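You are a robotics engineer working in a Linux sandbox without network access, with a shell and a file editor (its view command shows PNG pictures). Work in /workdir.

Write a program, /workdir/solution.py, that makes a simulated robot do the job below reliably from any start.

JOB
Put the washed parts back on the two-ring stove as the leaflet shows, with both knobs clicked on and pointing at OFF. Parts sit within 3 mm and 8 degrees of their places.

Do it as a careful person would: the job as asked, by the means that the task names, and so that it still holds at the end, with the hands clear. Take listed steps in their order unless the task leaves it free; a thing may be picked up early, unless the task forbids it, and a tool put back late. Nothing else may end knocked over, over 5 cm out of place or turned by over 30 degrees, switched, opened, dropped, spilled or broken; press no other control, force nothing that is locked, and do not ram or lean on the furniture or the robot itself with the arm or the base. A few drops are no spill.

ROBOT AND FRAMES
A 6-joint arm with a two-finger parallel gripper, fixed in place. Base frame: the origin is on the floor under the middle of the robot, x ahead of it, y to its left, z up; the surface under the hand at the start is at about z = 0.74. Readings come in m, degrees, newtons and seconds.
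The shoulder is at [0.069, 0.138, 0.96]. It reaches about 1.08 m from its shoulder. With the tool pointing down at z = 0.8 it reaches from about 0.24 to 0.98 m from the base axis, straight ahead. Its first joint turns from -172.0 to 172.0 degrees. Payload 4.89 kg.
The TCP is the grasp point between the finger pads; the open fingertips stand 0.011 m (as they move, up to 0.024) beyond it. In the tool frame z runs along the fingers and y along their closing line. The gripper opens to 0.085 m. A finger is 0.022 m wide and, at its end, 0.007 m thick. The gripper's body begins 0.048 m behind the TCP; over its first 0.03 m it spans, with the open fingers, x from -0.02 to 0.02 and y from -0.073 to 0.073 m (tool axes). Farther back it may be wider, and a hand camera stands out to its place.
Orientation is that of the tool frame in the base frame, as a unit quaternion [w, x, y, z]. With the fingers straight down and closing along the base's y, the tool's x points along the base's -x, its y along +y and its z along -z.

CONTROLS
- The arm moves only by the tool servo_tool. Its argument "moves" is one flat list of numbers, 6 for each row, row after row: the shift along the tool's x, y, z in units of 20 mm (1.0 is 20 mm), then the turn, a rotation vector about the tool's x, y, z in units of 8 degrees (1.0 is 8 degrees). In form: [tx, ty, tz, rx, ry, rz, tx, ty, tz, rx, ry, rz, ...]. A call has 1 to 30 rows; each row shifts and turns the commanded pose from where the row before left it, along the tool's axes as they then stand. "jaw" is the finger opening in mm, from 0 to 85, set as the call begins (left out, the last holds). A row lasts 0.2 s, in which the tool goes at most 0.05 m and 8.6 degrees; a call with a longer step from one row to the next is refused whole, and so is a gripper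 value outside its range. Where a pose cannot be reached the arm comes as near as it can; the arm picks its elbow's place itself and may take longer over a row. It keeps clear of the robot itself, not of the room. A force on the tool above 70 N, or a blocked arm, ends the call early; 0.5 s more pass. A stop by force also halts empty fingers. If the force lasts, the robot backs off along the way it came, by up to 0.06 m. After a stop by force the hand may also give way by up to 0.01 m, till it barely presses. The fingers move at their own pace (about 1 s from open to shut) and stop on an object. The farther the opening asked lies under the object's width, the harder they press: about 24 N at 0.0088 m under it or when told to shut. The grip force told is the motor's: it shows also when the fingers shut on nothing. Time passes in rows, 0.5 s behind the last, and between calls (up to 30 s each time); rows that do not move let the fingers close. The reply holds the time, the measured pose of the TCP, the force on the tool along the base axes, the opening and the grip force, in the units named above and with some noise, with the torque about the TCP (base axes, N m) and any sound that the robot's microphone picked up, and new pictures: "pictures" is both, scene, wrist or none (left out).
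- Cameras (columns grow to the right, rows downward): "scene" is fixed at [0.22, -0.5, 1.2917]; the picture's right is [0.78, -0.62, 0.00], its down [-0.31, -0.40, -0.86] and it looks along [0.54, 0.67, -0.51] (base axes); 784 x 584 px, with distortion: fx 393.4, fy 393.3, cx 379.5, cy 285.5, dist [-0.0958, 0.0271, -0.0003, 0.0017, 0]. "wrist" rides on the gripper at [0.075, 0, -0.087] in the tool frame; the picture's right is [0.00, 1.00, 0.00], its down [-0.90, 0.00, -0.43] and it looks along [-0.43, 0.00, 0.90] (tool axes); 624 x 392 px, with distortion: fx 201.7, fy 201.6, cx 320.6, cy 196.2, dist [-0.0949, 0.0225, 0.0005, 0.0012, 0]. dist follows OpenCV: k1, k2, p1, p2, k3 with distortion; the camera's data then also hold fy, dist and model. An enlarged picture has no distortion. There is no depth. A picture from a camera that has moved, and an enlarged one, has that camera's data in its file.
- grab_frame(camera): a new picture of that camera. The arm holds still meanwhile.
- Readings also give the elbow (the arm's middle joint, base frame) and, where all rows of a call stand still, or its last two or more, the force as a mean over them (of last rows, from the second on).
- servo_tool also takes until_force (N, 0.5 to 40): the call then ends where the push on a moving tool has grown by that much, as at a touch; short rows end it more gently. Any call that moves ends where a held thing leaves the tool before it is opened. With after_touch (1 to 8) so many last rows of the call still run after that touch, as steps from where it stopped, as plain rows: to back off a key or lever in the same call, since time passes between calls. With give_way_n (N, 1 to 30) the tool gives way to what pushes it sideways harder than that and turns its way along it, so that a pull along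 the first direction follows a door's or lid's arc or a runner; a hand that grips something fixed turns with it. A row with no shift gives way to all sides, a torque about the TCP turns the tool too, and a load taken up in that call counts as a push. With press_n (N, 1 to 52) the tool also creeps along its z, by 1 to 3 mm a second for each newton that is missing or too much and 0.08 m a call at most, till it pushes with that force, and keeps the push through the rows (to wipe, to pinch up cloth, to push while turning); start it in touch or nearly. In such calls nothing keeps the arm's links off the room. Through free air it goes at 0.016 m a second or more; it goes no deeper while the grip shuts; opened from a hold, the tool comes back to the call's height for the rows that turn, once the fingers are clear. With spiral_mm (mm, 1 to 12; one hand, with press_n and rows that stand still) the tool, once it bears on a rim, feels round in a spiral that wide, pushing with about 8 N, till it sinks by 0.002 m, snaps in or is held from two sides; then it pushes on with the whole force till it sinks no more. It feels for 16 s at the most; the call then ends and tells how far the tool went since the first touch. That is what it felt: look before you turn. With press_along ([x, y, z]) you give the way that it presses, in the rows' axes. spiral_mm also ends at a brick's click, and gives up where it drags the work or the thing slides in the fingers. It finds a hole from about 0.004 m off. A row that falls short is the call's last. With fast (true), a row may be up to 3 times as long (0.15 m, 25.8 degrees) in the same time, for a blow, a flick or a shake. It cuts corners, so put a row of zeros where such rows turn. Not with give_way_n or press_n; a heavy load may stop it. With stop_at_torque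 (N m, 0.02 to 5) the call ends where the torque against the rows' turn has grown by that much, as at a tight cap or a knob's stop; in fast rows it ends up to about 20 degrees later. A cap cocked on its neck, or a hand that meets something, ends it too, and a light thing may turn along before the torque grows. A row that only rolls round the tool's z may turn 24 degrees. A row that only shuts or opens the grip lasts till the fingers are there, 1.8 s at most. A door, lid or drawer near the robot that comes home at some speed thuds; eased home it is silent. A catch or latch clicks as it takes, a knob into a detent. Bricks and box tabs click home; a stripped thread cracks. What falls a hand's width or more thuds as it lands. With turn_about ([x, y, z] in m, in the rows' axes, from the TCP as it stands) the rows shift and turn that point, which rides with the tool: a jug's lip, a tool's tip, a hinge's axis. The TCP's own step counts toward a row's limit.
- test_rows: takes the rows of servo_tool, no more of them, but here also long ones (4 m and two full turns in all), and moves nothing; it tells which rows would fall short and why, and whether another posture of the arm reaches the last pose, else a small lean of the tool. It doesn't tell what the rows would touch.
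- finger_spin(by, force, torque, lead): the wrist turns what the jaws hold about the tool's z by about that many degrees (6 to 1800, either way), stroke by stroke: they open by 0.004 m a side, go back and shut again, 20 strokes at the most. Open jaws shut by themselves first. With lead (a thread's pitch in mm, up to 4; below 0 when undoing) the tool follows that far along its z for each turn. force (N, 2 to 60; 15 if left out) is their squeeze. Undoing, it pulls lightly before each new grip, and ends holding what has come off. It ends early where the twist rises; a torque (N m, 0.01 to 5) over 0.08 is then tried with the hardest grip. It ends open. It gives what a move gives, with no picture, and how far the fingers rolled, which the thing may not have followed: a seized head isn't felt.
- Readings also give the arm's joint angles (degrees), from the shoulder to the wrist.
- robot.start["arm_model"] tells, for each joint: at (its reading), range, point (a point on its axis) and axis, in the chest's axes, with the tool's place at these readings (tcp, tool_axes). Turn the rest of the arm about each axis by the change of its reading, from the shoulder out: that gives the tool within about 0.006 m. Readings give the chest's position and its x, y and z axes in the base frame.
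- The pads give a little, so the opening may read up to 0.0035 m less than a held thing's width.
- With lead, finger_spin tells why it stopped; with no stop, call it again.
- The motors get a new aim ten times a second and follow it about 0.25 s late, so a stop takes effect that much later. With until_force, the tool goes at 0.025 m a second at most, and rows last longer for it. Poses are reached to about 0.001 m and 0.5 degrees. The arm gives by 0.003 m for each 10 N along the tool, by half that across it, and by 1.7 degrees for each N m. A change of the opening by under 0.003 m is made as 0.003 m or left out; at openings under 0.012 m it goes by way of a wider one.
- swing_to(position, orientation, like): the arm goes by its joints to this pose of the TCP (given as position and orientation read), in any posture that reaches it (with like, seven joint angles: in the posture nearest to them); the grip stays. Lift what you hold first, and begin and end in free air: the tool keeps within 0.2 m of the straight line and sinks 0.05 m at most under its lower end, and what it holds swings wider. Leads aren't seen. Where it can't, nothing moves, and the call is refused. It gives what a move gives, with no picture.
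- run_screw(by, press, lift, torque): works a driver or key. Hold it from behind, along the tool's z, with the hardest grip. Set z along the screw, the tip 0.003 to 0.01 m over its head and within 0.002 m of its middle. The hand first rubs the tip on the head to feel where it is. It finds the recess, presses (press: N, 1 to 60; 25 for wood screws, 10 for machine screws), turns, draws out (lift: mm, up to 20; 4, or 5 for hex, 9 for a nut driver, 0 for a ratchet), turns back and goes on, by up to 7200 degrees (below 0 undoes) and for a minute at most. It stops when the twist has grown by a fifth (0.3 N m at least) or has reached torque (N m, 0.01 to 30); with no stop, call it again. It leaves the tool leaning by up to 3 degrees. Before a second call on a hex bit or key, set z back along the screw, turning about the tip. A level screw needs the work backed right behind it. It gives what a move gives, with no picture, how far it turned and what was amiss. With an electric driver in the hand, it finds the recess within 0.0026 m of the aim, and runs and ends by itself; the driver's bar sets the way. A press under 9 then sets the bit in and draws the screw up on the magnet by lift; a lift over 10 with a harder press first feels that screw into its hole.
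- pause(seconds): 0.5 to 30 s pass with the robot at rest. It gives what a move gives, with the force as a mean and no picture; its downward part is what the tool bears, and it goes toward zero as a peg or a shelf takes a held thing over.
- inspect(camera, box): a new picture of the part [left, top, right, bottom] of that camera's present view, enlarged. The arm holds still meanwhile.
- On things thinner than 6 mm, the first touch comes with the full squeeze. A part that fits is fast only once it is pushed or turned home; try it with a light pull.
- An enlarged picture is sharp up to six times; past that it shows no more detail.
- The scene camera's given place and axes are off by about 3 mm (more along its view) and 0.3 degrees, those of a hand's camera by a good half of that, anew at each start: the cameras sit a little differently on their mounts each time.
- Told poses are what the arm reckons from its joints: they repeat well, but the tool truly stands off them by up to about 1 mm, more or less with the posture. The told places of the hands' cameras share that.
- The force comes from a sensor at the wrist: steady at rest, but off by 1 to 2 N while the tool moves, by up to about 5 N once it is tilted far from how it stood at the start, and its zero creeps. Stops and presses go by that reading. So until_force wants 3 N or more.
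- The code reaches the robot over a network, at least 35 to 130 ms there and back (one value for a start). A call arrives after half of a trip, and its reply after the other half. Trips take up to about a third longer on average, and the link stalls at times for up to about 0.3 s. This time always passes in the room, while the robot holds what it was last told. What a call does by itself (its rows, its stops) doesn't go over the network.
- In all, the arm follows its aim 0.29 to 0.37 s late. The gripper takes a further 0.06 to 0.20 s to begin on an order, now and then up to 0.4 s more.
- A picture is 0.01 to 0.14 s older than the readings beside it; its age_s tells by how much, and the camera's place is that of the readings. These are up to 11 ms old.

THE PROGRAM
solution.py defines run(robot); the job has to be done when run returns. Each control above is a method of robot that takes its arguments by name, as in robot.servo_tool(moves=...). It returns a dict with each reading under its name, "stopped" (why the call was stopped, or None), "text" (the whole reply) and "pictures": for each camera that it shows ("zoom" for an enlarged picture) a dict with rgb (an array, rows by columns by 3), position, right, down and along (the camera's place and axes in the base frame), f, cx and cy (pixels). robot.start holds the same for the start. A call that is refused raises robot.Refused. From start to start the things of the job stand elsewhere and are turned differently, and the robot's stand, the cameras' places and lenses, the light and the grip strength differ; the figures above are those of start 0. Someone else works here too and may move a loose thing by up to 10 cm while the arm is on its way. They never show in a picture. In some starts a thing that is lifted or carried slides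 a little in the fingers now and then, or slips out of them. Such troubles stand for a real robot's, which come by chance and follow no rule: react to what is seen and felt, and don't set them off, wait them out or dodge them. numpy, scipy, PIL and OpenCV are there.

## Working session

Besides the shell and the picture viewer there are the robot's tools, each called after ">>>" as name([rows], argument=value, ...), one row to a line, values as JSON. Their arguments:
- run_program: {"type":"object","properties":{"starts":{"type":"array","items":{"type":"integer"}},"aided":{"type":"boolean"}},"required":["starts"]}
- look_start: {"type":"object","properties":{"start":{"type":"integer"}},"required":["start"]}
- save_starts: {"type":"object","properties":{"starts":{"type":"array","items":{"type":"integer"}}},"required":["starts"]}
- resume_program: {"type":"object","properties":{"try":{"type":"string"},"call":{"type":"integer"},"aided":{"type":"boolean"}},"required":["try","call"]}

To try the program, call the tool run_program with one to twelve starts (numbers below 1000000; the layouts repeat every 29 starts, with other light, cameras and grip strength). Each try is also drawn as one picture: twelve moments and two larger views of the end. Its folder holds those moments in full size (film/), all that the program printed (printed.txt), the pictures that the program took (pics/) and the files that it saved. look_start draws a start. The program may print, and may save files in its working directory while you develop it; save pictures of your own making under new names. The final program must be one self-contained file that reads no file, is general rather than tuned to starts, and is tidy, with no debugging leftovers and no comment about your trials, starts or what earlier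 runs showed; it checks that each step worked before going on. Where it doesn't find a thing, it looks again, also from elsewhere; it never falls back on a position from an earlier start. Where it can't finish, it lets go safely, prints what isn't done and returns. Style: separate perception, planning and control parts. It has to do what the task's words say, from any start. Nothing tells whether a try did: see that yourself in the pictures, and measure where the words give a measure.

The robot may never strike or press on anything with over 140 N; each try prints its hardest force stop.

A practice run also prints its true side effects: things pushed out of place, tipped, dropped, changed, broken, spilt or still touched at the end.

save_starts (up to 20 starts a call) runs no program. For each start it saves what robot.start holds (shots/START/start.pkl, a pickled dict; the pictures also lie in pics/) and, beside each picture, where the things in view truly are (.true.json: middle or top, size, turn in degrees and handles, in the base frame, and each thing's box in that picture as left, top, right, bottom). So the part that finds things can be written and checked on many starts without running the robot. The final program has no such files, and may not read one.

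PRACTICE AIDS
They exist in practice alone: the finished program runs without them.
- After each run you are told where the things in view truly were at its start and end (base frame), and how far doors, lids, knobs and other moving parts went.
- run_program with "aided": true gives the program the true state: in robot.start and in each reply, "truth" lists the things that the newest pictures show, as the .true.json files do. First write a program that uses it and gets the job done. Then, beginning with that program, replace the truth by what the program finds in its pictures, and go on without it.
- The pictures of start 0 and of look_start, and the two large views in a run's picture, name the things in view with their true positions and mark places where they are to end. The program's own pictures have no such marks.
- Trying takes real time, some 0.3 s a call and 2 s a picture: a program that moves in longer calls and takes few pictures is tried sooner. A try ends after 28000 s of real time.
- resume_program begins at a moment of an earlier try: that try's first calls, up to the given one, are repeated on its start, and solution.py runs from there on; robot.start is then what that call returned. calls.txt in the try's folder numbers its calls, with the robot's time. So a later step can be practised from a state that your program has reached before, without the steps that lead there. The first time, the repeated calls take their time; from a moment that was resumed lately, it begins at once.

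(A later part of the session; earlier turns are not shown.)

View /tmp/s.png

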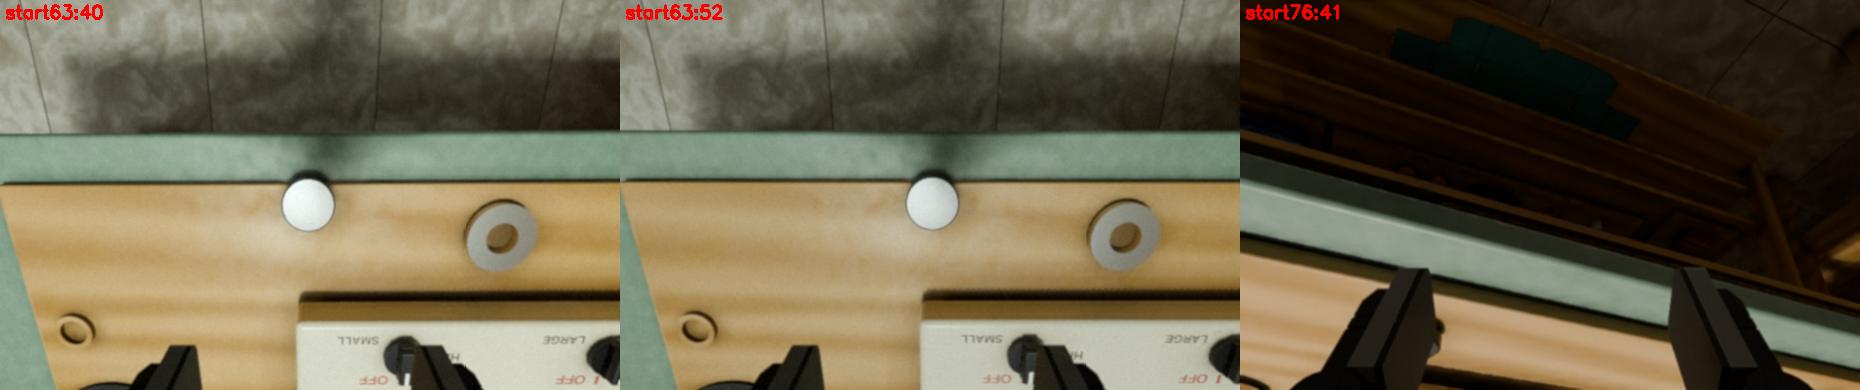

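```bash
cd /workdir && ls dev && wc -l dev/p*.py && cat dev/p0_base.py dev/p1_shapes.py
```

```text
corr16.pkl
lib0.py
m1.py
m2.py
m3.py
meas.py
meas0.py
mont.py
off.py
p0_base.py
p1_shapes.py
p2_vision.py
p3_scene.py
p4_kin.py
p5_plan.py
p6_arm.py
p7_job.py
show.py
sub.py
t_col.py
t_hand.py
t_held.py
t_kin.py
t_knob.py
t_knob2.py
t_plan.py
t_plan2.py
t_review.py
t_stove.py
t_survey.py
x_arm.py
z_debug.py
   99 dev/p0_base.py
  281 dev/p1_shapes.py
  269 dev/p2_vision.py
  370 dev/p3_scene.py
   84 dev/p4_kin.py
  264 dev/p5_plan.py
  117 dev/p6_arm.py
  368 dev/p7_job.py
 1852 total
import collections
import copy
import functools
import itertools
from dataclasses import dataclass, replace

import cv2
import numpy as np
from scipy import ndimage
from scipy.spatial.transform import Rotation

MM = 0.001
UP = np.array([0.0, 0.0, 1.0])
TOOL_DOWN = np.diag([-1.0, 1.0, -1.0])


def unit(v):
    v = np.asarray(v, float)
    return v / np.maximum(np.linalg.norm(v, axis=-1, keepdims=True), 1e-12)


def rot(vector):
    """Rotation matrix of a rotation vector in radians."""
    return cv2.Rodrigues(np.asarray(vector, float).reshape(3))[0]


def rot_x(degrees):
    return rot([np.radians(degrees), 0, 0])


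def rot_y(degrees):
    return rot([0, np.radians(degrees), 0])


def rot_z(degrees):
    return rot([0, 0, np.radians(degrees)])


def rotation_vector(R):
    return Rotation.from_matrix(R).as_rotvec()


def rot_between(a, b):
    """The smallest rotation that takes direction a to direction b."""
    axis = np.cross(a, b)
    return rot(unit(axis) * np.arctan2(np.linalg.norm(axis), np.dot(a, b)))


def angle_between(a, b):
    return float(np.degrees(np.arccos(np.clip(np.dot(unit(a), unit(b)), -1, 1))))


def heading(v):
    return float(np.degrees(np.arctan2(v[1], v[0])))


def wrap(degrees, period=360.0):
    return (degrees + period / 2) % period - period / 2


@dataclass
class Pose:
    """A frame: its axes (columns of R) and its origin p."""
    R: np.ndarray
    p: np.ndarray

    def __matmul__(self, other):
        return Pose(self.R @ other.R, self.R @ other.p + self.p)

    def inverse(self):
        return Pose(self.R.T, -self.R.T @ self.p)

    def apply(self, points):
        return np.asarray(points, float) @ self.R.T + self.p

    def local(self, points):
        return (np.asarray(points, float) - self.p) @ self.R

    def shifted(self, shift):
        return Pose(self.R, self.p + shift)

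    def raised(self, height):
        return self.shifted(UP * height)

    def turn_to(self, other):
        return float(np.degrees(np.linalg.norm(rotation_vector(self.R.T @ other.R))))

    @property
    def axis(self):
        return self.R[:, 2]

    @property
    def tilt(self):
        return angle_between(self.axis, UP)


def at(x, y, z, yaw=0.0):
    return Pose(rot_z(yaw), np.array([x, y, z], float))


class Turned:
    """A solid of revolution about an upright axis, from its (radius, height) outline in mm."""
    CELL = 0.25

    def __init__(self, outline, centre=(0.0, 0.0)):
        self.outline = np.array(outline, float)
        self.centre = np.array([*centre, 0.0]) * MM
        self.floor = self.outline[:, 1].min() - 1
        cells = np.round((self.outline - [0, self.floor]) / self.CELL).astype(np.int32)
        solid = np.zeros((cells[:, 1].max() + 4, cells[:, 0].max() + 4), np.uint8)
        cv2.fillPoly(solid, [cells], 1)
        self.core = cv2.erode(solid, np.ones((3, 3), np.uint8)).astype(bool)
        span = 2 * self.outline[:, 0].max() + np.ptp(self.outline[:, 1])
        self.steps = np.geomspace(0.7, 0.8 * span, 22) * MM

    def hides(self, points, rays):
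        q = ((points - self.centre)[:, None] + rays[:, None] * self.steps[:, None]) / (MM * self.CELL)
        col = np.minimum(np.hypot(q[..., 0], q[..., 1]) + 0.5, self.core.shape[1] - 1).astype(int)
        row = np.clip(q[..., 2] - self.floor / self.CELL + 0.5, 0, self.core.shape[0] - 1).astype(int)
        return self.core[row, col].any(axis=1)

    def surface(self, spacing):
        """Points all over the solid's skin."""
        rings = []
        for a, b in zip(self.outline, np.roll(self.outline, -1, axis=0)):
            for r, z in np.linspace(a, b, int(np.linalg.norm(b - a) / spacing) + 1, endpoint=False):
                rings.append(circle(r, z, count=int(2 * np.pi * r / spacing) + 1)[0])
        return np.vstack(rings) + self.centre


class Block:
    """A box given by its spans in mm, turned about z."""

    def __init__(self, xs, ys, zs, yaw=0.0):
        self.low, self.high = np.array([xs, ys, zs], float).T * MM
        self.R = rot_z(yaw)

    def hides(self, points, rays):
        start, way = points @ self.R, rays @ self.R
        way = np.where(np.abs(way) < 1e-9, 1e-9, way)
        a, b = (self.low + 0.15 * MM - start) / way, (self.high - 0.15 * MM - start) / way
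        enter, leave = np.minimum(a, b).max(axis=1), np.maximum(a, b).min(axis=1)
        return leave > np.maximum(enter, 0)

    def surface(self, spacing):
        axes = [np.linspace(a, b, int((b - a) / MM / spacing) + 2) for a, b in zip(self.low, self.high)]
        grid = np.stack(np.meshgrid(*axes), axis=-1).reshape(-1, 3)
        return grid[((grid == self.low) | (grid == self.high)).any(axis=1)] @ self.R.T


def circle(radius, z, centre=(0.0, 0.0), count=None):
    """An edge as (points, tangents, length per point); sizes are in mm."""
    count = count or int(np.clip(2 * np.pi * radius / 2.5, 20, 90))
    a = np.arange(count) * 2 * np.pi / count
    points = np.column_stack([centre[0] + radius * np.cos(a), centre[1] + radius * np.sin(a), np.full(count, z)])
    tangents = np.column_stack([-np.sin(a), np.cos(a), np.zeros(count)])
    return points * MM, tangents, np.full(count, 2 * np.pi * radius / count * MM)


def segment(a, b, yaw=0.0, spacing=2.5):
    a, b = np.array(a, float) @ rot_z(yaw).T, np.array(b, float) @ rot_z(yaw).T
    length = np.linalg.norm(b - a)
    count = max(2, int(length / spacing))
    points = a + np.outer((np.arange(count) + 0.5) / count, b - a)
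    return points * MM, np.tile(unit(b - a), (count, 1)), np.full(count, length / count * MM)


def rectangle(xs, ys, z, yaw=0.0, spacing=2.5):
    corners = [(xs[0], ys[0], z), (xs[1], ys[0], z), (xs[1], ys[1], z), (xs[0], ys[1], z)]
    return [segment(a, b, yaw, spacing) for a, b in zip(corners, corners[1:] + corners[:1])]


class Shape:
    """The solids of a thing and the edges that it shows in a picture."""

    def __init__(self, solids, edges=(), spacing=3.0):
        self.solids = solids
        if edges:
            self.points, self.tangents, self.lengths = (np.concatenate(column) for column in zip(*edges))
        self.skin = np.vstack([solid.surface(spacing) for solid in solids])
        self.radius = np.hypot(*self.skin[:, :2].T).max()
        self.middle = UP * (self.skin[:, 2].max() + self.skin[:, 2].min()) / 2
        self.bound = np.linalg.norm(self.skin - self.middle, axis=1).max() + MM

    def hides(self, points, eye):
        """Which of these points the shape hides from the eye, all in its own frame."""
        rays, off = unit(eye - points), self.middle - points
        nearest = off - rays * np.maximum((off * rays).sum(axis=1), 0)[:, None]
        hidden = np.linalg.norm(nearest, axis=1) < self.bound
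        if hidden.any():
            hidden[hidden] = np.any([solid.hides(points[hidden], rays[hidden]) for solid in self.solids], axis=0)
        return hidden


class Assembly:
    """Posed shapes that are looked for as one."""

    def __init__(self, members):
        self.members, self.middle = members, np.zeros(3)
        self.points = np.vstack([pose.apply(shape.points) for shape, pose in members])
        self.tangents = np.vstack([shape.tangents @ pose.R.T for shape, pose in members])
        self.lengths = np.concatenate([shape.lengths for shape, _ in members])

    def hides(self, points, eye):
        return np.any([shape.hides(pose.local(points), pose.local(eye)) for shape, pose in self.members], axis=0)


def turned_shape(outline, corners):
    return Shape([Turned(outline)], [circle(r, z) for r, z in corners])


def burner_shape(radius):
    collar, bore = radius - 7.9, radius - 12
    outline = [(0, 0), (11, 0), (12, 1), (12, 11), (17, 11), (radius, 16), (radius, 26), (collar, 26),
               (collar, 32), (bore, 32), (bore, 26), (0, 26)]
    return turned_shape(outline, outline[1:2] + outline[3:11] + [(9, 26.3)])


def flame_ring_shape(radius):
    bore = radius - 7.25
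    outline = [(bore + 1.1, 0), (radius, 0), (radius, 13), (bore + 1.1, 13), (bore, 11.6), (bore, 1.4)]
    return turned_shape(outline, outline)


def cover_shape(radius):
    spigot = radius - 8.9
    outline = [(0, 0), (spigot - 1, 0), (spigot, 1), (spigot, 6), (radius, 6), (radius, 11.5), (radius - 1.4, 13), (0, 13)]
    return turned_shape(outline, outline[1:2] + outline[3:7])


def trivet_shape():
    outline = [(14, 0), (18.2, 0), (19.3, 1), (19.3, 6), (30, 6), (30, 14), (14, 14)]
    return turned_shape(outline, outline[:2] + outline[3:])


def drip_pan_shape():
    outline = [(18.6, 0), (46, 0), (58, 12), (43, 3), (21, 3), (21, 11), (17.6, 11), (17.6, 1)]
    return turned_shape(outline, outline[:7])


def knob_shape():
    """The white mark, and so the pointer, lies along +x."""
    solids = [Turned([(0, 0), (17, 0), (17, 7), (0, 7)]), Block((-16, 16), (-6, 6), (7, 21)),
              Block((-15, 15), (-5, 5), (21, 23))]
    edges = [circle(17, 7), circle(17, 0), circle(3.8, 0)] + rectangle((3.2, 15), (-1.6, 1.6), 23, spacing=1.5)
    edges += rectangle((-15.5, 15.5), (-5.5, 5.5), 22.4) + rectangle((-16, 16), (-6, 6), 7)
    edges += [segment((x, y, 7), (x, y, 21)) for x in (-16, 16) for y in (-6, 6)]
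    edges += [segment((x, -6, 13.4), (x, 6, 13.4)) for x in (-16, 16)]
    return Shape(solids, edges)


def pan_support_shape():
    """The four arms lie along x and y."""
    outline = [(66, 0), (74, 0), (74, 5.8), (66, 5.8)]
    solids, edges = [Turned(outline)], [circle(r, z) for r, z in outline]
    for yaw in (0, 90, 180, 270):
        solids += [Block((20.2, 73.5), (-2.9, 2.9), (50.8, 58.8), yaw), Block((67, 73.5), (-2.9, 2.9), (5, 51), yaw)]
        for y in (-2.9, 2.9):
            corners = [(67, y, 6), (67, y, 50.8), (20.2, y, 50.8), (20.2, y, 58.8), (73.5, y, 58.8), (73.5, y, 6)]
            edges += [segment(a, b, yaw, 5) for a, b in zip(corners, corners[1:])]
        edges += [segment((x, -2.9, 58.8), (x, 2.9, 58.8), yaw) for x in (20.2, 73.5)]
    return Shape(solids, edges)


# The stove's frame has its origin in the middle of the top, x towards the back and y to the left.
WELL_X, SPINDLE_X, RING_Y = 28.0, -80.0, 88.0
BOARD_UNDER_STOVE = at(-0.045, 0, -0.055)
BOARD_THICKNESS = 0.012
TABLE_HEIGHT = 0.74
PART_SPAN = (-0.28, 0.24)       # along x, from the edge of the table to the leaflet with its drawings of the parts
# Where the hand keeps out, as x span, y span and height in m.
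LEAFLET_ZONE = ((0.2, 0.5), (-0.3, 0.3), 0.22)
COUNTER_ZONE = ((-0.45, 0.5), (0.61, 0.75), 0.3)


def stove_shape():
    solids = [Block((-110, 110), (-180, 180), (-47, -3.5)), Block((-106, 106), (-176, 176), (-4, 0))]
    edges = rectangle((-110, 110), (-180, 180), -3.5, spacing=8)
    rim = [(59.7, 0), (59.7, 6), (63.2, 6), (65.1, 3), (65.1, 0)]
    socket = [(12.7, 0), (12.7, 10.8), (13.9, 12), (17, 12), (17, 0)]
    spindle = [(0, 0), (9, 0), (9, 2.2), (3, 2.2), (3, 13), (2, 14.2), (0, 14.2)]
    for y in (RING_Y, -RING_Y):
        solids += [Turned(rim, (WELL_X, y)), Turned(socket, (WELL_X, y)), Turned(spindle, (SPINDLE_X, y))]
        edges += [circle(r, z, (WELL_X, y)) for r, z in rim[:2] + rim[4:] + socket[:1] + socket[2:]]
        edges += [circle(r, z, (SPINDLE_X, y)) for r, z in (spindle[2], spindle[5])]
    return Shape(solids, edges)


def board_shape():
    """The board that the stove stands on, with its two burner holders; the origin is on its top."""
    holder = [(13, 0), (13, 8), (17, 8), (17, 0)]
    solids, edges = [Block((-170, 170), (-440, 440), (-12, 0))], rectangle((-170, 170), (-440, 440), -1, spacing=8)
    for y in (400, -400):
        solids.append(Turned(holder, (-30, y)))
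        edges += [circle(r, z, (-30, y)) for r, z in holder]
    return Shape(solids, edges)


def finger_reach(opening):
    """How far the fingertips stand beyond the TCP at this opening; both in mm."""
    return np.sqrt(57.15 ** 2 - (opening / 2 - 5.5) ** 2) - 32.5


@functools.lru_cache(maxsize=None)
def fingers_shape(opening):
    """Pads, links and palm in the tool frame, at an opening in whole mm."""
    tip, half = finger_reach(opening), opening / 2
    solids = [Block((-20, 20), (-30, 30), (-78, -48))]
    for side in (1, -1):
        for width, inner, outer, top, end in ((11, half, half + 7.5, tip - 38, tip),
                                              (11, half + 7, half + 15, tip - 40, tip - 6),
                                              (14, half, half + 24, tip - 45, tip - 32),
                                              (20, min(half + 4, 28), half + 36, -50, tip - 40),
                                              (20, 28, 60 + opening / 6, -78, -46)):
            solids.append(Block((-width, width), sorted((side * inner, side * outer)), (top, end)))
    return Shape(solids, spacing=4.0)


STOVE, BOARD = stove_shape(), board_shape()
HAND_BODY = Shape([Turned([(0, -200), (42, -200), (42, -90), (0, -90)]), Block((35, 94), (-20, 20), (-130, -78)),
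                   Block((-58, -35), (-12, 12), (-130, -76))], spacing=8.0)


@dataclass(frozen=True)
class Grip:
    """Where the pads can take a part: its width there and the heights between which they touch it, in mm."""
    width: float
    low: float
    high: float
    off_centre: float = 0.0     # along the part's x
    round: bool = True          # if not, the fingers have to close along the part's y


@dataclass(eq=False)
class Kind:
    name: str
    shape: Shape
    grips: tuple
    fit_depth: float            # how far it sinks into or over its seat, in m
    finish: str
    usual_tilts: tuple = (0,)   # how it tends to lie on a table, or across the edge of the board
    period: float = 0.0         # it looks the same after this turn about its axis; 0 if it is round
    count: int = 1


KNOB = Kind("knob", knob_shape(), (Grip(12, 9, 21, round=False), Grip(34, 0, 7)), 0.012, "black", period=360, count=2)
PAN = Kind("drip pan", drip_pan_shape(), (Grip(42, 3, 11),), 0.012, "steel", count=2)
LARGE_BURNER = Kind("large burner", burner_shape(28), (Grip(56, 16, 26),), 0.011, "steel", (0, 20, 43, 180))
SMALL_BURNER = Kind("small burner", burner_shape(22), (Grip(44, 16, 26),), 0.011, "steel", (0, 25, 56, 180))
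LARGE_RING = Kind("large flame ring", flame_ring_shape(28), (Grip(56, 0, 13),), 0.006, "brass", (0, 16, 32))
SMALL_RING = Kind("small flame ring", flame_ring_shape(22), (Grip(44, 0, 13),), 0.006, "brass", (0, 18, 36))
LARGE_COVER = Kind("large cover", cover_shape(29), (Grip(58, 6, 11.5),), 0.006, "black", (0, 18))
SMALL_COVER = Kind("small cover", cover_shape(23), (Grip(46, 6, 11.5),), 0.006, "black", (0, 22))
SUPPORT = Kind("pan support", pan_support_shape(), (Grip(6, 51, 59, 33, False),), 0.006, "black", period=90, count=2)
TRIVET = Kind("trivet", trivet_shape(), (Grip(60, 6, 14),), 0.006, "steel", (0, 18))
KINDS = (KNOB, PAN, LARGE_BURNER, SMALL_BURNER, LARGE_RING, SMALL_RING, LARGE_COVER, SMALL_COVER, SUPPORT, TRIVET)


@dataclass(eq=False)
class Seat:
    kind: Kind
    side: str
    pose: Pose                  # in the stove's frame

    @property
    def name(self):
        return f"{self.side} {self.kind.name}"


def leaflet_steps():
    """The seats in the leaflet's order. The knobs point back, at OFF; the supports' arms run diagonally."""
    steps = (((KNOB, KNOB), SPINDLE_X, 2.3, 0), ((PAN, PAN), WELL_X, 0, 0),
             ((LARGE_BURNER, SMALL_BURNER), WELL_X, 1, 0), ((LARGE_RING, SMALL_RING), WELL_X, 27, 0),
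             ((LARGE_COVER, SMALL_COVER), WELL_X, 34, 0), ((SUPPORT, SUPPORT), WELL_X, 0, 45),
             ((None, TRIVET), WELL_X, 53, 0))
    return [Seat(kind, side, at(x * MM, y * MM, z * MM, yaw)) for kinds, x, z, yaw in steps
            for kind, side, y in zip(kinds, ("left", "right"), (RING_Y, -RING_Y)) if kind]


SEATS = leaflet_steps()
```

```bash
cd /workdir && cat dev/p7_job.py
```

```text
class GiveUp(Exception):
    """The job can't be finished."""


@dataclass
class Load:
    """The part in the hand."""
    kind: Kind
    hold: Hold
    held: Pose                  # its pose in the tool frame
    stove_sought: bool = False


class Job:
    """Finds the stove and its parts, and seats them one by one."""
    TRIES_PER_SEAT = 10
    WELL_SEATED = (2.8, 5.0)    # mm, degrees
    STOVE_LOOKOUTS = ((0.72, 0.15), (0.7, -0.2), (0.6, 0.4), (0.45, 0.1), (0.9, 0.0))
    SURVEY_TILES = ((0.03, 0.37), (-0.15, 0.37), (-0.16, 0.0), (-0.15, -0.37), (0.03, -0.37))

    def __init__(self, robot):
        self.arm, self.kinematics = Arm(robot), Kinematics(robot.start)
        self.eye, self.home = Eye(robot, self.arm), self.arm.pose
        self.scene = self.planner = self.load = None
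        self.clicked_on = set()

    def do(self):
        self.find_stove()
        self.survey()
        tries, trouble = collections.Counter(), None
        while True:
            seat = next((seat for seat in SEATS if not self.scene.filled(seat)), None)
            tries[seat] += 1
            if tries[seat] > self.TRIES_PER_SEAT:
                raise GiveUp("too many tries")
            try:
                if trouble is not None:
                    self.look_around(trouble)
                    trouble = None
                if self.load:
                    self.put_aside()
                if seat:
                    self.fill(seat)
                elif self.check_stove():
                    return
            except Setback as setback:
                print(f"{seat.name if seat else 'last look'}: {setback}")
                trouble = self.take_stock()

    def withdraw(self):
        """Puts down what the hand has, and takes the hand clear."""
        for _ in range(3):
            try:
                if self.load:
                    self.put_aside()
                return self.travel(self.home)
            except (Setback, GiveUp):
                self.take_stock()

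    def undone(self):
        return [seat.name for seat in SEATS if not (self.scene and self.scene.filled(seat))]

    # Looking

    def find_stove(self):
        """Finds the stove, at first or after it has been moved, and the error of the camera's mount with it."""
        shape = self.scene.built() if self.scene else STOVE
        for x, y in ([self.scene.stove.p[:2]] if self.scene else []) + list(self.STOVE_LOOKOUTS):
            self.go_to_lookout(np.array([x, y, TABLE_HEIGHT + 0.06]), 0.45)
            stove = find_stove(shape, self.past_load(self.eye.whole_view()))
            if stove:
                break
        else:
            raise GiveUp("the stove wasn't found")
        views = [self.look_at(stove.p, 0.33, 0.27, heading(stove.R[:, 0]) + yaw, slant)
                 for yaw, slant in ((-70, 35), (70, 35), (0, 42))]
        top = self.scene.stove.p[2] if self.scene else self.feel_top(stove)
        stove, self.eye.correction = align_with_camera(shape, stove.raised(top - stove.p[2]), views)
        if self.scene:
            self.scene.move_stove(stove)
        else:
            self.scene = Scene(stove)
            self.planner = Planner(self.scene, self.kinematics)

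    def feel_top(self, stove):
        """The height of the stove's top, from a light touch between the spindles; pictures tell it poorly."""
        tips = fingers_shape(self.arm.opening).skin
        touch = Pose(rot_z(heading(stove.R[:, 0])) @ TOOL_DOWN, stove.apply([-0.065, 0, tips[:, 2].max()]))
        self.travel(touch.raised(0.1))
        self.arm.follow([straight(self.arm.aim, touch.raised(0.03))])
        felt = not self.arm.feel_towards(touch.raised(-0.015), 3.5, 0.003)
        top = self.arm.pose.apply(tips)[:, 2].min()
        self.arm.follow([straight(self.arm.aim, touch.raised(0.12))])
        return top if felt and abs(top - stove.p[2]) < 0.016 else stove.p[2]

    def survey(self):
        self.scene.discover([self.look_at(self.scene.stove.apply([x, y, -0.045]), 0.42, 0.3)
                             for x, y in self.SURVEY_TILES])
        for kind in self.scene.missing():
            self.search(kind)

    def go_to_lookout(self, point, distance, yaw=0.0, slant=20.0):
        pose = lookout(self.kinematics, self.eye.mount, point, distance, yaw, slant)
        self.travel(self.planner.lifted_clear(pose, self.arm.opening) if self.planner else pose)

    def look_at(self, point, distance, field, yaw=0.0, slant=20.0):
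        self.go_to_lookout(point, distance, yaw, slant)
        return self.past_load(self.eye.view_of(point, field))

    def close_look(self, tool, point, field):
        """A near view of a point: from behind a pose of the tool there, or from above if that is too low down."""
        pose = backed_off(tool)
        if angle_between((pose @ self.eye.mount).p - point, UP) > 50:
            return self.look_at(point, 0.24, field)
        self.travel(self.planner.lifted_clear(pose, self.arm.opening))
        return self.eye.view_of(point, field)

    def past_load(self, view):
        return view.behind([(self.load.kind.shape, self.arm.pose @ self.load.held)]) if self.load else view

    def take_in(self, view):
        """Brings the scene up to date with a view."""
        self.scene.review(view)
        for thorough in (False, True):
            if self.scene.missing() and not self.load:
                self.scene.discover([view], thorough)

    def look_around(self, point, yaw=0.0):
        self.take_in(self.look_at(np.r_[point[:2], self.scene.board.p[2] + 0.02], 0.36, 0.3, yaw, 12))

    def search(self, kind):
        """Looks where a part was last seen and then over the whole table, from changing sides."""
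        last = self.scene.last_seen.get(kind, self.scene.stove.p)
        table = [self.scene.stove.apply([x, y, 0]) for x in (-0.16, 0.0, 0.14) for y in (-0.45, -0.22, 0, 0.22, 0.45)]
        table.sort(key=lambda point: np.linalg.norm(point - last))
        for point, yaw in zip([last] + table[:4] + [last] + table[4:] + table[:4], itertools.cycle((0, 50, -50))):
            if kind in self.scene.missing() and kind in self.scene.suspects:
                self.look_into(self.scene.suspects.pop(kind))
            if kind not in self.scene.missing():
                return
            self.look_around(point, yaw)

    def look_into(self, part):
        """Keeps a doubtful part in the scene if a near view from another side bears it out."""
        sides = (-45, 45)
        if part.views:
            before = part.middle - part.views[0].camera.p
            sides = sorted(sides, key=lambda yaw: -abs(wrap(yaw - heading(before))))
        self.scene.parts.append(part)
        self.take_in(self.look_at(part.middle, 0.27, 0.14 + 1.5 * part.kind.shape.radius, sides[0], 20))
        if part.doubtful and part in self.scene.parts:
            self.scene.forget(part)

    def check_stove(self):
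        """Whether all parts that lie open to view still sit right. One that doesn't counts as loose again."""
        for side in ("left", "right"):
            stack = [part for part in self.scene.seated() if part.seat.side == side]
            view = self.look_at(self.scene.stove.apply([-0.01, stack[0].seat.pose.p[1], 0.03]), 0.27, 0.24, slant=25)
            for part in stack:
                if part.kind in (KNOB, SUPPORT, LARGE_COVER, TRIVET):
                    self.scene.forget(part)
                    self.judge(part.seat, part.pose, view)
        return not self.undone()

    def judge(self, seat, expected, view):
        """Counts the seat as filled if the view shows its part sitting right."""
        seen = self.scene.seen_on_seat(seat, expected, view)
        self.scene.last_seen[seat.kind] = expected.p
        if seen and np.all(np.less(seen[1], self.WELL_SEATED)):
            self.scene.parts.append(Part(seat.kind, expected, [], seat))
        elif seen:
            self.scene.parts.append(seen[0])
        return self.scene.filled(seat)

    # Moving parts

    def fill(self, seat):
        part, target = self.part_for(seat), self.scene.stove @ seat.pose
        if misfit(part.kind, part.pose, target)[0] < 6 and (part.kind is not KNOB or seat in self.clicked_on):
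            view = self.look_at(part.middle, 0.24, 0.1 + part.kind.shape.radius, 60, 30)
            self.scene.forget(part)
            if self.judge(seat, target, view):
                return
            part = self.part_for(seat)
        self.take(part, seat)
        if not self.put_on(seat):
            self.put_aside()

    def part_for(self, seat):
        """The nearest loose part of the seat's kind."""
        if seat.kind in self.scene.missing():
            self.search(seat.kind)
        if not self.scene.loose(seat.kind):
            raise GiveUp(f"the {seat.name} wasn't found")
        target = self.scene.stove @ seat.pose
        return min(self.scene.loose(seat.kind), key=lambda part: np.linalg.norm(part.middle - target.p))

    def take(self, part, seat=None):
        """Picks up a part, once a close look has shown that it lies where it was thought to."""
        pick = self.planner.pick(part, seat, self.arm.pose)
        for _ in range(3):
            if not pick:
                self.make_room(part, seat)
            before, views = part.pose, part.views
            if abs(self.arm.opening - pick.hold.opening) > 2:
                self.arm.set_opening(pick.hold.opening)
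            self.take_in(self.close_look(pick.tool, part.middle, 0.11 + 1.5 * part.kind.shape.radius))
            if part in self.scene.parts and part.views is views:
                self.take_in(self.look_at(part.middle, 0.24, 0.11 + 1.5 * part.kind.shape.radius, 0, 10))
            if part not in self.scene.parts:
                raise Setback("the part is no longer where it was")
            pick = self.planner.pick(part, seat, self.arm.pose)
            if pick and len(part.views) > 1 and misfit(part.kind, part.pose, before)[0] < 6:
                return self.grasp(part, pick)
        raise Setback("the part's place is unsure")

    def make_room(self, part, seat):
        """Where the hand can't get at a part, it moves what hinders it away, or else takes a fresh look."""
        other = seat and len(part.views) > 1 and self.planner.hindrance(part, seat, self.arm.pose)
        if other:
            self.take(other)
            self.put_aside()
        else:
            self.scene.forget(part)
            self.look_into(replace(part, doubtful=True))
        raise Setback("the hand had no way to the part")

    def grasp(self, part, pick):
        if abs(self.arm.opening - pick.hold.opening) > 2:
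            self.arm.set_opening(pick.hold.opening)
        above = pick.tool.shifted(0.035 * pick.way_out)
        self.travel(above)
        if not self.arm.feel_towards(pick.tool, 5, 0.005) and np.linalg.norm(self.arm.pose.p - pick.tool.p) > 2.5 * MM:
            self.arm.follow([straight(self.arm.aim, above)])
            raise Setback("the fingers met something on the way down")
        self.arm.set_opening(0)
        held = pick.hold.tool.inverse().shifted(self.arm.pose.local(pick.tool.p) * [1, 0, 1])
        if not self.arm.holds(pick.hold.grip) or not self.arm.feel_towards(pick.tool.raised(0.015), 20, 0.005):
            part.doubtful = True
            self.arm.set_opening(pick.hold.opening)
            self.arm.follow([straight(self.arm.aim, above)])
            raise Setback("the part didn't come up in the fingers")
        self.scene.forget(part)
        self.load = Load(part.kind, pick.hold, held)

    def put_on(self, seat):
        """Seats the part in the hand. False if it doesn't go there the way it is held."""
        load, shape, lowerings = self.load, self.load.kind.shape, 0
        for _ in range(6):
            placing = self.planner.placing(load.hold, load.held, seat, self.arm.pose)
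            if not placing or lowerings == 2:
                break
            target, load.hold = placing
            self.travel((target @ load.held.inverse()).raised(load.kind.fit_depth + 0.018))
            goal = self.aim_at(target)
            lowerings += goal is not None
            if goal and self.lower_into(goal, seat):
                self.let_go()
                view = self.close_look(goal, target.apply(shape.middle), 0.08 + 1.6 * shape.radius)
                if not self.judge(seat, target, view):
                    raise Setback("the part doesn't sit right")
                print(f"{seat.name}: seated")
                return True
        return False

    def see_load(self):
        """Measures how the part lies in the hand; gives the view."""
        load, shape = self.load, self.load.kind.shape
        view = self.eye.view_of((self.arm.pose @ load.held).p - 0.01 * UP, 0.08 + 1.8 * shape.radius)
        if not self.arm.holds(load.hold.grip):
            raise Setback("the part has left the fingers")
        load.held = fit_held(load.kind, load.held, self.arm.pose, view) or load.held
        return view

    def aim_at(self, target):
        """The tool's pose that puts the held part on the target, as seen from here; None if that is far off."""
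        view, tool = self.see_load(), self.arm.pose
        stove = self.scene.stove_in(self.past_load(view))
        if not stove and not self.load.stove_sought:
            self.load.stove_sought = True
            self.find_stove()
            return None
        goal = (stove or self.scene.stove) @ self.scene.stove.inverse() @ target @ self.load.held.inverse()
        return goal if tool.turn_to(goal) < 5 and np.linalg.norm((goal.p - tool.p)[:2]) < 0.008 else None

    def lower_into(self, goal, seat):
        """Lowers the part till it is home, and tells whether it is."""
        kind, hover = seat.kind, self.arm.pose
        self.arm.follow([straight(hover, goal.raised(kind.fit_depth + 0.005))])
        if self.arm.feel_towards(goal.raised(-0.006), 4, 0.002):
            self.arm.follow([straight(self.arm.aim, hover)])
            return False
        if not self.arm.holds(self.load.hold.grip):
            raise Setback("the part has left the fingers")
        lowest, play = self.arm.pose, (3.0 if kind is KNOB else 1.8) * MM
        self.arm.clicked = False
        for spiral in (None, 3):
            if lowest.p[2] - goal.p[2] > play:
                lowest = self.arm.press_down(9, spiral)
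        if lowest.p[2] - goal.p[2] <= play and (kind is not KNOB or self.click_on(seat)):
            return True
        self.arm.follow([straight(self.arm.aim, self.arm.aim.raised(hover.p[2] - self.arm.aim.p[2]))])
        return False

    def click_on(self, seat):
        """Pushes the knob home. Where no click is heard, a light pull shows whether it is fast."""
        for force in (22, 32):
            if not self.arm.clicked:
                self.arm.press_down(force)
        if self.arm.clicked or not self.arm.feel_towards(self.arm.aim.raised(0.004), 3.5, 0.0007):
            self.clicked_on.add(seat)
        return seat in self.clicked_on

    def put_aside(self):
        """Puts the part in the hand on a free spot, as upright as can be."""
        load = self.load
        for look in (True, False):
            pose = self.planner.setting_down(load.kind, load.hold, load.held)
            if not pose:
                raise GiveUp(f"there is no room to put the {load.kind.name} down")
            goal = pose @ load.held.inverse()
            self.travel(goal.raised(0.02))
            if look:
                self.see_load()
        self.arm.feel_towards(goal.raised(-0.012), 3.5, 0.002)
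        if self.arm.pose.p[2] - goal.p[2] > 0.008:
            self.arm.follow([straight(self.arm.aim, goal.raised(0.03))])
            raise Setback("something lies where the part was to be put down")
        self.let_go()
        self.look_into(Part(load.kind, pose, [], doubtful=True))

    def let_go(self):
        load, tool = self.load, self.arm.aim
        self.arm.set_opening(load.hold.opening)
        self.load = None
        left = Part(load.kind, tool @ load.held, [])
        self.scene.parts.append(left)
        try:
            self.travel(self.planner.lifted_clear(backed_off(tool), load.hold.opening))
        finally:
            self.scene.forget(left)

    def take_stock(self):
        """After a setback: notes a part that has left the fingers, and gives the place to look at."""
        where = self.arm.pose.p
        self.arm.rest()
        if self.load and not self.arm.holds(self.load.hold.grip):
            self.scene.last_seen[self.load.kind], self.load = where, None
        return where

    def travel(self, goal):
        if self.planner:
            load = self.load and (self.load.kind.shape, self.load.held)
            self.arm.follow(self.planner.route(self.arm.aim, goal, self.arm.opening, load))
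        else:
            self.arm.follow([self.kinematics.path(self.arm.aim, goal)])


def run(robot):
    job = Job(robot)
    try:
        job.do()
    except (GiveUp, Setback, robot.Refused) as reason:
        print(f"Stopping: {reason}.")
    job.withdraw()
    print(f"Not done: {', '.join(job.undone())}." if job.undone() else "All parts are back on the stove.")
```

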